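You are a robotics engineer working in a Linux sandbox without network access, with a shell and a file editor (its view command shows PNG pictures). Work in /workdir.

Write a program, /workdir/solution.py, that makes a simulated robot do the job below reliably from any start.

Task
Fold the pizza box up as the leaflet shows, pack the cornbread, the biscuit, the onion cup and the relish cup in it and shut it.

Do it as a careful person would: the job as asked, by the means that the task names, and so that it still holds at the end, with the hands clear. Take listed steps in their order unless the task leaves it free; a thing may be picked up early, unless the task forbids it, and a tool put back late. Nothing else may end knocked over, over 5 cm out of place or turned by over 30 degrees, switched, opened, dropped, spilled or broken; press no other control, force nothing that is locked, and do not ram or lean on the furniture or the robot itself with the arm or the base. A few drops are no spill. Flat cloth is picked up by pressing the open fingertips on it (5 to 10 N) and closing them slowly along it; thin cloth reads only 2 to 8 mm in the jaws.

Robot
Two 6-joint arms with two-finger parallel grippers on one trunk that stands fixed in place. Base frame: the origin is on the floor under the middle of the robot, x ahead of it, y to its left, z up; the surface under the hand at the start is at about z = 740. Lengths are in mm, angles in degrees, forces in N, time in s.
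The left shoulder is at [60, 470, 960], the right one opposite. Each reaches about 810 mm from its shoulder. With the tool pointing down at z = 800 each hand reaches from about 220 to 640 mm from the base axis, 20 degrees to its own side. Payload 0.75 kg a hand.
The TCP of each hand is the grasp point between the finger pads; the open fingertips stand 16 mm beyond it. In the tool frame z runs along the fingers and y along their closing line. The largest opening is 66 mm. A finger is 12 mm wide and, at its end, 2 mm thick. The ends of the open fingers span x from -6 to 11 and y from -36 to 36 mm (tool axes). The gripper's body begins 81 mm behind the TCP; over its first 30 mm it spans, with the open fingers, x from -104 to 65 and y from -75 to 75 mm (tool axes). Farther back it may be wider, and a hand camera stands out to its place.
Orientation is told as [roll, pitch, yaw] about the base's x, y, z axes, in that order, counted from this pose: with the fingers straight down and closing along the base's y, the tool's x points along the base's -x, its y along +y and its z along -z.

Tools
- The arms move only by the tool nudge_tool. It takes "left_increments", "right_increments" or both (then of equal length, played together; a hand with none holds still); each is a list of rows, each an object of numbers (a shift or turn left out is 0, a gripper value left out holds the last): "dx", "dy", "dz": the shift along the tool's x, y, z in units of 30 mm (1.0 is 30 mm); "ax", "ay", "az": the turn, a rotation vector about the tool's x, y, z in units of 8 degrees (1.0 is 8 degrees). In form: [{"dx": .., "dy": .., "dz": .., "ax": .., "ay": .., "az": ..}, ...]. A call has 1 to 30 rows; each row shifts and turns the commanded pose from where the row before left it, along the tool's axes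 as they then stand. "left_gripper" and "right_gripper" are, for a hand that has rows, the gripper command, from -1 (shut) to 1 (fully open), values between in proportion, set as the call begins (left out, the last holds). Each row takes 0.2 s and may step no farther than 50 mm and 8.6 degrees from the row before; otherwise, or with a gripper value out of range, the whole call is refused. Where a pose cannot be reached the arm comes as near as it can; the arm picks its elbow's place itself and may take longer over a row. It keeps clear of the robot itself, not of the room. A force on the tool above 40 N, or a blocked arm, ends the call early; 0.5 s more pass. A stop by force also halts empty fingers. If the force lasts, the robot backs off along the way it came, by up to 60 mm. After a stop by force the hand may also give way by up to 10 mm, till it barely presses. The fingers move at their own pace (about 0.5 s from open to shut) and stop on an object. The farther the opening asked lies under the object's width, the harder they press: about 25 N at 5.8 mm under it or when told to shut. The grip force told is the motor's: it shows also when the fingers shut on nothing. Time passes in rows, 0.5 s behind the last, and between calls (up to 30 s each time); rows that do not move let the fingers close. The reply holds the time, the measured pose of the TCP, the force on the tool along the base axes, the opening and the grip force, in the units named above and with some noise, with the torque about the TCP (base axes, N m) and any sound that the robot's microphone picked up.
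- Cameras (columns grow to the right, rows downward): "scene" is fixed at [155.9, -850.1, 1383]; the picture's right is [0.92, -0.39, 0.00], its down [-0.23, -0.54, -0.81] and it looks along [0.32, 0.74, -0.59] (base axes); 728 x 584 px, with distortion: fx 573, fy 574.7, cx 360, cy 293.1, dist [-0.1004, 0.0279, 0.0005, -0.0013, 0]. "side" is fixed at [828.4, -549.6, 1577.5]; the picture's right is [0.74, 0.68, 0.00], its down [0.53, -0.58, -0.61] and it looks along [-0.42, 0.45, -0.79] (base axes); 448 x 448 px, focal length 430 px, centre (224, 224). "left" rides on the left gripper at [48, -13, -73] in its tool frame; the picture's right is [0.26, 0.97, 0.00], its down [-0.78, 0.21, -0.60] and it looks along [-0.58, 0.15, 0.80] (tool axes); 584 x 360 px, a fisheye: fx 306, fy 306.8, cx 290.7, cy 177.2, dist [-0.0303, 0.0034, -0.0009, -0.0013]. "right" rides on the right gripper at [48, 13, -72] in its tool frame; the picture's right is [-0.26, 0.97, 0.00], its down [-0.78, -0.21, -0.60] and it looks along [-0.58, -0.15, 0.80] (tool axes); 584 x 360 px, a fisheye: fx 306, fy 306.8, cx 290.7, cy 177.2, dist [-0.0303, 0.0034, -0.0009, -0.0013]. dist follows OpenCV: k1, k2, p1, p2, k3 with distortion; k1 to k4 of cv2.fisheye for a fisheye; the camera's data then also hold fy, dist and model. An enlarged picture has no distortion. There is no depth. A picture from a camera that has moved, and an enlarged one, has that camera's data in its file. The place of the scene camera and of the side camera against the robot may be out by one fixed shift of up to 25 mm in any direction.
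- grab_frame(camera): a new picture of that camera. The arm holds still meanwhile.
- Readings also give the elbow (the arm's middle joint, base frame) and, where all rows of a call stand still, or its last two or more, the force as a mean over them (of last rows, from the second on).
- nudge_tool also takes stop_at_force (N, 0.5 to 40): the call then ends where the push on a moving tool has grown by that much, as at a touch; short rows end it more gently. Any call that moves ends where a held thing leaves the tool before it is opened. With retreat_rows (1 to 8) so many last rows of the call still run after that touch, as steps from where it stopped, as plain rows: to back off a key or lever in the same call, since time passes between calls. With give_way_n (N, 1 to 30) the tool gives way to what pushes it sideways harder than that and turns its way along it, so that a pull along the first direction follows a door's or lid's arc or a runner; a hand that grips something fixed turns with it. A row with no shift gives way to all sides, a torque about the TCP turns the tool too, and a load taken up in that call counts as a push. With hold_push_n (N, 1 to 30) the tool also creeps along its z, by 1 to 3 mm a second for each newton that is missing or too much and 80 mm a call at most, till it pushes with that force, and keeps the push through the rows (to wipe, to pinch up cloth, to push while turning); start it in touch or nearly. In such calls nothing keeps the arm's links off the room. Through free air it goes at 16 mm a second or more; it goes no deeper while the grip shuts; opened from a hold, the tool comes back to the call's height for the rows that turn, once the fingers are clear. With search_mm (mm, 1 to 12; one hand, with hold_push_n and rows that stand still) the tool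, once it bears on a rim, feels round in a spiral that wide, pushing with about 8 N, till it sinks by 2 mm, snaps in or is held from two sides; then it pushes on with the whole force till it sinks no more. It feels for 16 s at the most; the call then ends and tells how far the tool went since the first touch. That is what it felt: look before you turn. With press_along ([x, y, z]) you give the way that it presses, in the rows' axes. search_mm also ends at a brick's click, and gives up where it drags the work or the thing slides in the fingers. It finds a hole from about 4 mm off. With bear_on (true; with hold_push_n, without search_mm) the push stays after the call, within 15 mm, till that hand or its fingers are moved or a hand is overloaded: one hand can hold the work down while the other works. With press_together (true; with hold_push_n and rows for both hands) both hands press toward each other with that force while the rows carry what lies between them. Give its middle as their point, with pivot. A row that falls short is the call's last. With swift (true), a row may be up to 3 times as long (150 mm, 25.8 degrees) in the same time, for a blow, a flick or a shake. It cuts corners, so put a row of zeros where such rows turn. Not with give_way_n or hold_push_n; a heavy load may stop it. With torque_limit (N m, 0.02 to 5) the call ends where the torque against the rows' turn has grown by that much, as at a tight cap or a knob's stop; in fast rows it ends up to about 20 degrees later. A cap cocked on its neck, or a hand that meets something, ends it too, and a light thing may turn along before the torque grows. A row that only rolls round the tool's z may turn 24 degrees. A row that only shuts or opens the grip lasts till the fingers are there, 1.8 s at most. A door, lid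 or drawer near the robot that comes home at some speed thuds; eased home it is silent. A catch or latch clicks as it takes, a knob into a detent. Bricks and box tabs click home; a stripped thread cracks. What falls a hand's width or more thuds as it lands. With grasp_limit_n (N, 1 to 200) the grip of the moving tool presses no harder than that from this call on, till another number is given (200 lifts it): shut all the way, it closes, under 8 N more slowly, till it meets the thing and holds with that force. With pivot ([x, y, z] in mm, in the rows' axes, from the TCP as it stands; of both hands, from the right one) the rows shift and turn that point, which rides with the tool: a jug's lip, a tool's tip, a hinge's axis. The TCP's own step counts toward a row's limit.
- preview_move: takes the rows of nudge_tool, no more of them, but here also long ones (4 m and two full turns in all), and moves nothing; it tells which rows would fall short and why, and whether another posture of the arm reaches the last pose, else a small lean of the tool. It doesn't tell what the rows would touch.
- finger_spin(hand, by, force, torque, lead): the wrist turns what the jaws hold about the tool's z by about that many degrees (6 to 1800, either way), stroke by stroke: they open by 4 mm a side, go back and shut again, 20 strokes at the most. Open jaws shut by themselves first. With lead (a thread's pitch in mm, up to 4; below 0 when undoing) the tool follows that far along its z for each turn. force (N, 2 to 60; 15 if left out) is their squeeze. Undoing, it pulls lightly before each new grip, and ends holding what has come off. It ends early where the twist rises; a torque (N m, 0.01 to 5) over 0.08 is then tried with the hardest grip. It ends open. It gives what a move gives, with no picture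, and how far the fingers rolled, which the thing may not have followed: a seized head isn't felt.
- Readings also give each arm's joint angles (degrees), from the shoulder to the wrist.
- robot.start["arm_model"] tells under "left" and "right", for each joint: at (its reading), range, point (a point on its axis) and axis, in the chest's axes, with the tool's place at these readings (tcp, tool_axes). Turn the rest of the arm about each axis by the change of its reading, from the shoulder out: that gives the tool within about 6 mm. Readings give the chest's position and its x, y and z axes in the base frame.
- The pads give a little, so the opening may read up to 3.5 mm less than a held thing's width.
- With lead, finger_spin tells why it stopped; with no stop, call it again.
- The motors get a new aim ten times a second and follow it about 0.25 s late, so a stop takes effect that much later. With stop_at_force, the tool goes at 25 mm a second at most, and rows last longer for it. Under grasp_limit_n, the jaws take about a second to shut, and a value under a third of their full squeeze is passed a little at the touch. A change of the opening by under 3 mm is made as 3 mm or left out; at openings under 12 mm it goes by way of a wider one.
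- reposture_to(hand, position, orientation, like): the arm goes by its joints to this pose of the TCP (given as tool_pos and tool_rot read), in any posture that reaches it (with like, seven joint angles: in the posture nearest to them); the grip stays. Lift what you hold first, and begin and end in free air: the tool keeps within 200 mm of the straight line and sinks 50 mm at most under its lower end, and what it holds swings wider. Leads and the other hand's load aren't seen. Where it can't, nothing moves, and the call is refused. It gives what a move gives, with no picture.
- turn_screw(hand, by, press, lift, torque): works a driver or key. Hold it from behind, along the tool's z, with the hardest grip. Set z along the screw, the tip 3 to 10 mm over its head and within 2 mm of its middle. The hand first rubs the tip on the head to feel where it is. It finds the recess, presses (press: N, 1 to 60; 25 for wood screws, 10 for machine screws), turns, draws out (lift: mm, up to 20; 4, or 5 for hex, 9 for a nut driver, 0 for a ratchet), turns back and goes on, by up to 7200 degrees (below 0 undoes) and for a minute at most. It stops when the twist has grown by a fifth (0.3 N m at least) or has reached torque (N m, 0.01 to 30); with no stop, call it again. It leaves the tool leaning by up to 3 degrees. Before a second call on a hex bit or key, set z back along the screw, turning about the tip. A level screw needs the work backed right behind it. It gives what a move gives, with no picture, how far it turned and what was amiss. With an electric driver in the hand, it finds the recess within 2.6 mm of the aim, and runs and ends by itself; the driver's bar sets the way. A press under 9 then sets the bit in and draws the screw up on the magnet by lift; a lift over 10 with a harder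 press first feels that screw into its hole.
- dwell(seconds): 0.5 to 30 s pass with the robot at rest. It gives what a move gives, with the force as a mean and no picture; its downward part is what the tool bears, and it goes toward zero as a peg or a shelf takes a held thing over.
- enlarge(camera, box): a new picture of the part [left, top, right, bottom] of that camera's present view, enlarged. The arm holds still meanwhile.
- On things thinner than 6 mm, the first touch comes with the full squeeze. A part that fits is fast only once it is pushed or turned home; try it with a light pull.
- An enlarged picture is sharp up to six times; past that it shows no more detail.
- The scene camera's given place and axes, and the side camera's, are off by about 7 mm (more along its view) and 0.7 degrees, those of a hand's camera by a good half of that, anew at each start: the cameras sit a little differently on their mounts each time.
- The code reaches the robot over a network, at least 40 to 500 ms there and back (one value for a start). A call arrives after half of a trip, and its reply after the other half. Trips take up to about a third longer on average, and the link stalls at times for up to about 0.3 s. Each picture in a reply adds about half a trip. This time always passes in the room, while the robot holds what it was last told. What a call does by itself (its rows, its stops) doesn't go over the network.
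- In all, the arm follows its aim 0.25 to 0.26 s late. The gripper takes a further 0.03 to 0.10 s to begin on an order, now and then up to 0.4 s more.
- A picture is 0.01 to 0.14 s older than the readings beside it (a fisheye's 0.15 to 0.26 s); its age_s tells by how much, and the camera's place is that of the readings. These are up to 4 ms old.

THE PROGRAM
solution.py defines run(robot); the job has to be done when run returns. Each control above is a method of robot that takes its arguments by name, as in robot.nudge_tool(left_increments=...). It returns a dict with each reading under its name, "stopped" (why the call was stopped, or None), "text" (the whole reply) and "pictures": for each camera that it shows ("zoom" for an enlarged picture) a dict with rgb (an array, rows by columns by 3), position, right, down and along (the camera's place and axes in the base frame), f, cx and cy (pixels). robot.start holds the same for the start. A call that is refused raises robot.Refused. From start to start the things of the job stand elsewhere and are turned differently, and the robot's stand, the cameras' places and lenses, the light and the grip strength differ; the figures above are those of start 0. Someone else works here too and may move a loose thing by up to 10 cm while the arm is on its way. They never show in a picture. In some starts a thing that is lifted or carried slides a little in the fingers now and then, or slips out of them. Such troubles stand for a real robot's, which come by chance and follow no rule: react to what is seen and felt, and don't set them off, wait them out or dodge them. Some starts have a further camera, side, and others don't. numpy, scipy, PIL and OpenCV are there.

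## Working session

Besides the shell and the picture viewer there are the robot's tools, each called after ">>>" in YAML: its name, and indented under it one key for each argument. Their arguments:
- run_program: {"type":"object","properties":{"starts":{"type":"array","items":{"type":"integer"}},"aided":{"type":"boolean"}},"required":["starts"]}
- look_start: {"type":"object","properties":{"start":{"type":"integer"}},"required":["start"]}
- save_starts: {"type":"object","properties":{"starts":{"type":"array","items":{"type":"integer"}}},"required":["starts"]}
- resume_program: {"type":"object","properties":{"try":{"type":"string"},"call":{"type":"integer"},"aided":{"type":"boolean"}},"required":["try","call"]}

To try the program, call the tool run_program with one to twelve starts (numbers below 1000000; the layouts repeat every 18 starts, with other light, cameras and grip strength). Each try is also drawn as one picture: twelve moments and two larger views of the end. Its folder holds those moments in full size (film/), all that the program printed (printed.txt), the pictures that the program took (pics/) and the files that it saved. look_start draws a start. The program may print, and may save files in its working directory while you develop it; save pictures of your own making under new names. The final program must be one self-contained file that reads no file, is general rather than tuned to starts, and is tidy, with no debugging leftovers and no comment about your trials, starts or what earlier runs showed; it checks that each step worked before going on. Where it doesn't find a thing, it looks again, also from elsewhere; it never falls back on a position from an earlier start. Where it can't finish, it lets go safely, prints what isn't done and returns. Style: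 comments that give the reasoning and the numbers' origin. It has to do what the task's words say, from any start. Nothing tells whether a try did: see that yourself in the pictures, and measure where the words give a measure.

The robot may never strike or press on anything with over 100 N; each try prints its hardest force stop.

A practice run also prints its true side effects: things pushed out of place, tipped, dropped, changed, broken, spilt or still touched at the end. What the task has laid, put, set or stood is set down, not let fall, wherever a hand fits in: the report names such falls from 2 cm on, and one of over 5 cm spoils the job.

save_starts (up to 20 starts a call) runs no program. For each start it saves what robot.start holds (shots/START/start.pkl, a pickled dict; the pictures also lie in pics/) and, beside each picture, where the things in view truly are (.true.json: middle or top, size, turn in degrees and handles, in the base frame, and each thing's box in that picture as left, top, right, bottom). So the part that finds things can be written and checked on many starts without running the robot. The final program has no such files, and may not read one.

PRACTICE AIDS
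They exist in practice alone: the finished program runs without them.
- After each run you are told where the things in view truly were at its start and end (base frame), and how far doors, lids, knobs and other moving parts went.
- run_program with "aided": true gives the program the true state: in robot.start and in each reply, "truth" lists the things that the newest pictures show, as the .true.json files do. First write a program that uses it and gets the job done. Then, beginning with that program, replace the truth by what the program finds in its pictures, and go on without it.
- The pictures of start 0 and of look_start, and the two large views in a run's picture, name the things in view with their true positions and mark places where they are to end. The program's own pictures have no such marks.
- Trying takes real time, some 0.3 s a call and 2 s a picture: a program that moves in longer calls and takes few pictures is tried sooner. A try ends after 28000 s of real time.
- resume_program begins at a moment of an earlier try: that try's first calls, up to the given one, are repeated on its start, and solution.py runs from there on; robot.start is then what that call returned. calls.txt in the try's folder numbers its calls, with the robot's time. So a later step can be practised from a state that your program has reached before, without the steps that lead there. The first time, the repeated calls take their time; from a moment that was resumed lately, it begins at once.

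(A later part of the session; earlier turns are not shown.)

```bash
cd /workdir && ls && ls src dev && wc -l src/*
```

```text
dev
pics
runs
shots
solution.py
src
start0
dev:
body.py
build.py
cal.pkl
cal.py
cal2.py
calls.py
cam.py
dry.py
dry2.py
dryfood.py
drywrap.py
e1.py
e10.py
e11.py
e12.py
e13.py
e2.py
e3.py
e4.py
e5.py
e6.py
e7.py
e8.py
e9.py
last.py
lib0.py
mk.py
off.py
p.sh
sub.py
tile.py
trace.py
wrap.py
x_quick.py
x_truthfood.py

src:
a_base.py
b_arm.py
c_vision.py
d_food.py
e_bench.py
f_fold.py
g_lid.py
h_pack.py
j_job.py
   73 src/a_base.py
  305 src/b_arm.py
  408 src/c_vision.py
   26 src/d_food.py
  106 src/e_bench.py
  288 src/f_fold.py
  186 src/g_lid.py
  111 src/h_pack.py
   80 src/j_job.py
 1583 total
```

```bash
cd /workdir && cat src/a_base.py src/b_arm.py
```

```text
"""Fold the pizza box as the leaflet shows, pack the four foods in it and shut it.

Lengths are in mm, angles in degrees (joint angles in radians), forces in N.

The readings put the fingertips up to a centimetre from where they are, and the
card is 3 mm thick.  So the flat blank first serves as a calibration target for
both arms and all cameras.  After that a hinged model of the box is fitted to
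fresh pictures before each step, to aim it, and after it, to check it.
"""
from collections import namedtuple
from functools import partial

import cv2
import numpy as np
from scipy.spatial.transform import Rotation


# ---------------------------------------------------------------- geometry

def vec(*values):
    return np.array(values, float)


X, Y, UP = np.eye(3)
ZERO = np.zeros(3)


def cos(degrees):
    return np.cos(np.radians(degrees))


def sin(degrees):
    return np.sin(np.radians(degrees))


def norm(v):
    return np.linalg.norm(v, axis=-1)


def unit(v):
    return v / np.maximum(norm(v), 1e-9)[..., None]


def dot(a, b):
    return (a * b).sum(-1)


def turn(axis, degrees=1.0):
    """Rotation matrix for a turn by length(axis) * degrees about the axis."""
    return cv2.Rodrigues(np.radians(degrees) * np.asarray(axis, float))[0]


def turn_between(a, b):
    """Rotation vector, in the axes a, that takes the axes a to the axes b."""
    return Rotation.from_matrix(a.T @ b).as_rotvec(degrees=True)


def tool_axes(pointing, closing):
    """Axes of a hand whose fingers point and close along the given ways."""
    z = unit(pointing)
    y = unit(closing - z * (closing @ z))
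    return np.stack([np.cross(y, z), y, z], 1)


def steps(first, last, count):
    """Even steps that leave out the first value and end on the last."""
    return np.linspace(first, last, count + 1)[1:]


class StepFailed(Exception):
    """A step did not come out as it should."""


# -------------------------------------------------------------------- arms

# Shoulders, link lengths and joint ranges are those of robot.start["arm_model"],
# with the upper arm counted as the straight line from shoulder to elbow.
SHOULDER = {"left": vec(60, 470, 960), "right": vec(60, -470, 960)}
UPPER_ARM, FOREARM, HAND = 305.9, 300.0, 199.7
# The ranges, less a margin for calibration and load, and clear of the straight
# elbow and the straight wrist.
JOINT_LOW = np.radians([-170, -60, 22, -168, 12, -168])
JOINT_HIGH = np.radians([170, 77, 160, 168, 121, 168])

# Each joint's stiffness (N m / rad), its sag under the arm's own weight
# (rad / N m) and the lag that friction leaves (rad): commands against readings.
STIFFNESS = vec(150, 265, 227, 20, 45, 10)
SAG = np.radians([0, 0.12, 0.17, 0.5, 0.5, 0])
FRICTION_LAG = np.radians([0.19, 0.65, 0.57, 0.22, 0.18, 0.37])

OPEN = 66
TIP, PADS = vec(2, 0, 16), vec(2, 0, 11)  # between the fingertips and the pads, in tool axes

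# Rail, motor, camera housing and wrist as blocks (x, y, z ranges in tool axes).
HAND_BLOCKS = [((-20, 20), (-75, 75), (-102, -72)), ((-28, 66), (-30, 30), (-140, -76)),
               ((-108, -25), (-22, 22), (-140, -94)), ((-30, 30), (-35, 35), (-225, -140))]
HAND_CORNERS = np.array([[(x, y, z) for x in xs for y in ys for z in zs]
                         for xs, ys, zs in HAND_BLOCKS], float)
# The robot keeps its hands off its platform: out of these x below these z (preview_move).
PLATFORM = (187, 843), (167, 900)

# Put the hand's `spot` (tool axes) on `point` and have it push there with `force`.
Aim = namedtuple("Aim", "point axes spot force", defaults=(TIP, ZERO))


def links(hand, q):
    """Axis of each joint, a point on each axis, and the tool's axes."""
    axes, place = np.eye(3), SHOULDER[hand]
    ways, places = [], []
    for way, angle, length in zip((UP, Y, Y, UP, Y, UP), q, (0, UPPER_ARM, FOREARM, 0, 0, 0)):
        ways.append(axes @ way)
        places.append(place)
        axes = axes @ turn(way, np.degrees(angle))
        place = place + axes[:, 2] * length
    return np.array(ways), np.array(places), axes


def forward(hand, q):
    _, places, axes = links(hand, q)
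    return places[5] + axes[:, 2] * HAND, axes


def inverse(hand, tcp, axes):
    wrist = tcp - axes[:, 2] * HAND - SHOULDER[hand]
    elbow = np.arccos(np.clip((wrist @ wrist - UPPER_ARM ** 2 - FOREARM ** 2)
                              / (2 * UPPER_ARM * FOREARM), -1, 1))
    waist = np.arctan2(wrist[1], wrist[0])
    shoulder = (np.arctan2(norm(wrist[:2]), wrist[2])
                - np.arctan2(FOREARM * np.sin(elbow), UPPER_ARM + FOREARM * np.cos(elbow)))
    m = (turn(UP, np.degrees(waist)) @ turn(Y, np.degrees(shoulder + elbow))).T @ axes
    return vec(waist, shoulder, elbow, np.arctan2(m[1, 2], m[0, 2]),
               np.arccos(np.clip(m[2, 2], -1, 1)), np.arctan2(m[2, 1], -m[2, 0]))


def own_weight(hand, q):
    """Torque of the arm's weight on each joint (N m); each link weighs about 0.8 kg."""
    ways, places, axes = links(hand, q)
    torque = np.zeros(6)
    for joints, mass, middle in ((2, 0.8, places[1:3].mean(0)), (3, 0.75, places[2:4].mean(0)),
                                 (6, 0.8, places[5] + axes @ vec(-6, 0, 100))):
        torque[:joints] += mass * 9.81e-3 * dot(ways, np.cross(UP, middle - places))[:joints]
    return torque


def finger(axes, way, opening=OPEN, back=0):
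    """Spot on the pad of the finger that lies toward `way`, `back` behind its tip.

    The pads stand 5.5 degrees (a slope of 0.096) apart from the tool's axis."""
    return TIP + vec(0, np.sign(axes[:, 1] @ way) * (opening / 2 + 0.096 * back), -back)


def room(aim, points):
    """About how far the open hand at this aim keeps from the nearest of the points."""
    points = (points - aim.point) @ aim.axes + aim.spot
    x, y, z = (points - TIP).T
    y = np.abs(y) - OPEN / 2
    fingers = np.max([z, -z - 80, np.abs(x) - 5 + 0.325 * z, -y - 0.096 * z, y - 2 + 0.445 * z], 0)
    low, high = HAND_CORNERS.min(1)[:, None], HAND_CORNERS.max(1)[:, None]
    return min(fingers.min(), np.maximum(low - points, points - high).max(-1).min())


class Arm:
    """One arm, moved by true poses: misreading, sag and friction are made up for."""

    def __init__(self, rig, name):
        self.rig, self.name = rig, name
        self.misreading = np.zeros(12)  # each joint's offset, then its flex per N m
        self.lead = np.zeros(6)
        q = self.read_joints()
        self.sent = forward(name, q - SAG * own_weight(name, q))
        self.rest_here()

    def read_pose(self):
        turned = Rotation.from_euler("xyz", self.rig.reply[self.name + "_tool_rot"], degrees=True)
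        return (vec(*self.rig.reply[self.name + "_tool_pos"]),
                turned.as_matrix() @ np.diag([-1.0, 1, -1]))

    def read_joints(self):
        return inverse(self.name, *self.read_pose())

    def joint_error(self, q, misreading=None):
        offset, flex = np.split(self.misreading if misreading is None else misreading, 2)
        return np.radians(offset + flex * own_weight(self.name, q))

    def joints(self):
        q = self.read_joints()
        return q + self.joint_error(q)

    def where(self, spot=TIP):
        tcp, axes = forward(self.name, self.joints())
        return tcp + axes @ spot

    @property
    def opening(self):
        return self.rig.reply[self.name + "_opening"]

    def rest_here(self):
        self.aim = Aim(self.where(), forward(self.name, self.joints())[1])

    def recover_command(self):
        """In free air the readings show what the robot holds as its command, which a
        stop may have changed."""
        q = self.read_joints()
        sent = forward(self.name, q - SAG * own_weight(self.name, q) + self.lead)
        if norm(sent[0] - self.sent[0]) > 9 or norm(turn_between(sent[1], self.sent[1])) > 2.5:
            self.sent = sent

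    def joints_for(self, aim):
        return inverse(self.name, aim.point - aim.axes @ aim.spot, aim.axes)

    def reaches(self, aim):
        q = self.joints_for(aim)
        return np.all((q > JOINT_LOW) & (q < JOINT_HIGH))

    def clears_platform(self, aim):
        q = self.joints_for(aim)
        tcp, axes = forward(self.name, q - self.joint_error(q) - SAG * own_weight(self.name, q))
        x, _, z = (tcp + HAND_CORNERS @ axes.T).T
        return not any(np.any((x < front) & (z < top)) for front, top in PLATFORM)

    def lean(self, aim, about, wish=0):
        """The aim, tilted about an axis by as near to `wish` as the arm can reach."""
        for angle in sorted(range(-56, 57), key=lambda a: abs(a - wish)):
            tilted = aim._replace(axes=turn(about, angle) @ aim.axes)
            if self.reaches(tilted):
                return tilted
        raise StepFailed(f"the {self.name} hand cannot reach {aim.point.round()}")

    def radial(self, point, tilt):
        """Tool axes tilted straight away from the shoulder, as reaches farthest."""
        out = unit((point - SHOULDER[self.name]) * [1, 1, 0])
        return tool_axes(out * sin(tilt) - UP * cos(tilt), np.cross(UP, out))

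    def hulls(self):
        """Corner points of convex pieces that cover the arm, the fingers first."""
        _, places, axes = links(self.name, self.joints())
        gap = self.opening / 2
        pieces = [[(2 + a * half, side * (gap + y), 16 - back) for a in (-1, 1)
                   for back, half, ys in ((-2, 7, (-2, 4)), (70, 30, (4, 34))) for y in ys]
                  for side in (-1, 1)]
        pieces += list(HAND_CORNERS)
        pieces = [places[5] + (np.array(piece) + UP * HAND) @ axes.T for piece in pieces]
        ball = np.vstack([np.eye(3), -np.eye(3)]) * 70
        return pieces + [np.vstack([a + ball, b + ball]) for a, b in (
            (places[1] - UP * 120, places[1]), places[1:3], places[2:4])]

    def command_for(self, aim):
        """The pose to command so that the soft joints come to rest on the aim."""
        q = self.joints_for(aim)
        self.lead = np.clip(self.lead + 4 * (q - self.joints_for(self.aim)),
                            -FRICTION_LAG, FRICTION_LAG)
        self.aim = aim
        ways, places, _ = links(self.name, q)
        push = np.cross(ways, aim.point - places) @ aim.force / 1000 / STIFFNESS
        return forward(self.name, q - self.joint_error(q) - SAG * own_weight(self.name, q)
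                       + self.lead + push)

    def row_to(self, aim):
        """The next row; what it has beyond a row's limits is left to the rows after it."""
        (tcp, axes), (goal, goal_axes) = self.sent, self.command_for(aim)
        shift, spin = axes.T @ (goal - tcp), turn_between(axes, goal_axes)
        share = 1 / max(1, norm(shift) / 49, norm(spin) / 8.5)
        self.sent = tcp + axes @ shift * share, axes @ turn(spin, share)
        values = np.r_[shift / 30, spin / 8] * share
        return dict(zip(("dx", "dy", "dz", "ax", "ay", "az"), values.tolist()))

    def path(self, aims, step=25):
        """Straight lines through the aims, cut into rows of `step` mm, 7 degrees, 5 N."""
        rows, last = [], self.aim
        for aim in aims:
            start = last.point + last.axes @ (aim.spot - last.spot)
            spin = turn_between(last.axes, aim.axes)
            count = int(np.ceil(max(1, norm(aim.point - start) / step, norm(spin) / 7,
                                    norm(aim.force - last.force) / 5)))
            rows += [Aim(start + (aim.point - start) * k, last.axes @ turn(spin, k), aim.spot,
                         last.force + (aim.force - last.force) * k) for k in steps(0, 1, count)]
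            last = aim
        return rows

    def swing(self, aim):
        """Rows for a long way through free air: by the joints, so that none passes its
        range, but never dipping under the straight line."""
        q0, q1 = self.joints_for(self.aim), self.joints_for(aim)
        z0 = (self.aim.point + self.aim.axes @ (aim.spot - self.aim.spot))[2]
        aims = []
        for k in steps(0, 1, 1 + int(np.degrees(np.abs(q1 - q0).max()) / 12)):
            tcp, axes = forward(self.name, q0 + (q1 - q0) * k)
            point = tcp + axes @ aim.spot
            point[2] = max(point[2], z0 + (aim.point[2] - z0) * k)
            aims.append(Aim(point, axes, aim.spot))
        return self.path(aims, 35)

    def move(self, *aims, step=25, jaws=None, **options):
        self.rig.play({self: self.path(aims, step)}, {self: jaws}, **options)

    def travel(self, aim, jaws=None):
        self.rig.play({self: self.swing(aim)}, {self: jaws})

    def home_in(self, aim, step):
        """Move to the aim, and make up for what the readings then show to be missing."""
        self.move(aim, step=step)
        miss = aim.point - self.where(aim.spot)
        if norm(miss) > 9:
            raise StepFailed(f"something is in the {self.name} hand's way")
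        if norm(miss) > 1.5:
            self.move(aim._replace(point=aim.point + miss))

    def shift(self, by, step=25, jaws=None):
        self.move(self.aim._replace(point=self.aim.point + by), step=step, jaws=jaws)

    def lift(self, height, jaws=None):
        self.move(raised(self.aim, 0), raised(self.aim, height), jaws=jaws)

    def press(self, force):
        self.move(self.aim._replace(force=force))

    def close_onto_finger(self, aim=None):
        """Shut the jaws while the finger that is aimed keeps its place."""
        aim = aim or self.aim
        for opening in (44, 22, 0):
            self.move(aim._replace(spot=aim.spot * (1, opening / OPEN, 1)), step=4, jaws=opening)

    def jaws(self, opening, rows=3, **options):
        self.rig.play({self: [self.aim] * rows}, {self: opening}, **options)


def raised(aim, height):
    return aim._replace(point=aim.point + UP * height, force=ZERO)


class Rig:
    """The robot: both arms, the latest reply, and what has been heard."""

    def __init__(self, robot):
        self.robot, self.reply = robot, robot.start
        self.fixed_cameras = [c for c in ("scene", "side") if c in robot.start["pictures"]]
        self.clicks = 0
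        self.arms = {name: Arm(self, name) for name in SHOULDER}

    def call(self, control, **arguments):
        # A picture comes without readings, so the last ones are kept.
        self.reply = {**self.reply, **getattr(self.robot, control)(**arguments)}
        self.clicks += sum(line.count("click") for line in self.reply["text"].split("\n")
                           if line.startswith("heard"))

    def wait(self, seconds):
        self.call("dwell", seconds=seconds)

    def play(self, paths, jaws=None, check=None, **options):
        """Run rows for one arm or both together; the shorter path holds its end.
        `check` is called when the robot reports that a held thing has left the hand."""
        count, done = max(map(len, paths.values())), 0
        while done < count:
            rows = range(done, min(count, done + 30))
            arguments = {arm.name + "_increments": [arm.row_to(path[min(k, len(path) - 1)])
                                                    for k in rows] for arm, path in paths.items()}
            for arm, opening in (jaws or {}).items():
                if opening is not None:
                    arguments[arm.name + "_gripper"] = float(np.clip(opening / OPEN, 0, 1) * 2 - 1)
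            self.call("nudge_tool", **arguments, **options)
            stopped = self.reply["stopped"]
            if not stopped and "out of reach" not in self.reply["text"]:
                done = rows.stop
                continue
            for arm in self.arms.values():  # a stop makes the measured pose the commanded one
                arm.sent = arm.read_pose()
            if not stopped or "left the tool" not in stopped:
                for arm in self.arms.values():
                    arm.rest_here()
                raise StepFailed(stopped or "a pose was out of reach")
            # This stop also comes when a pinched panel merely bears on one pad alone.
            # Then go on, with both hands' pushes renewed.
            if check:
                check()
            done += int(stopped.split("row ")[1].split()[0]) - 1 if "row " in stopped else 0
            paths = {arm: paths.get(arm, [arm.aim]) for arm in self.arms.values()}
```

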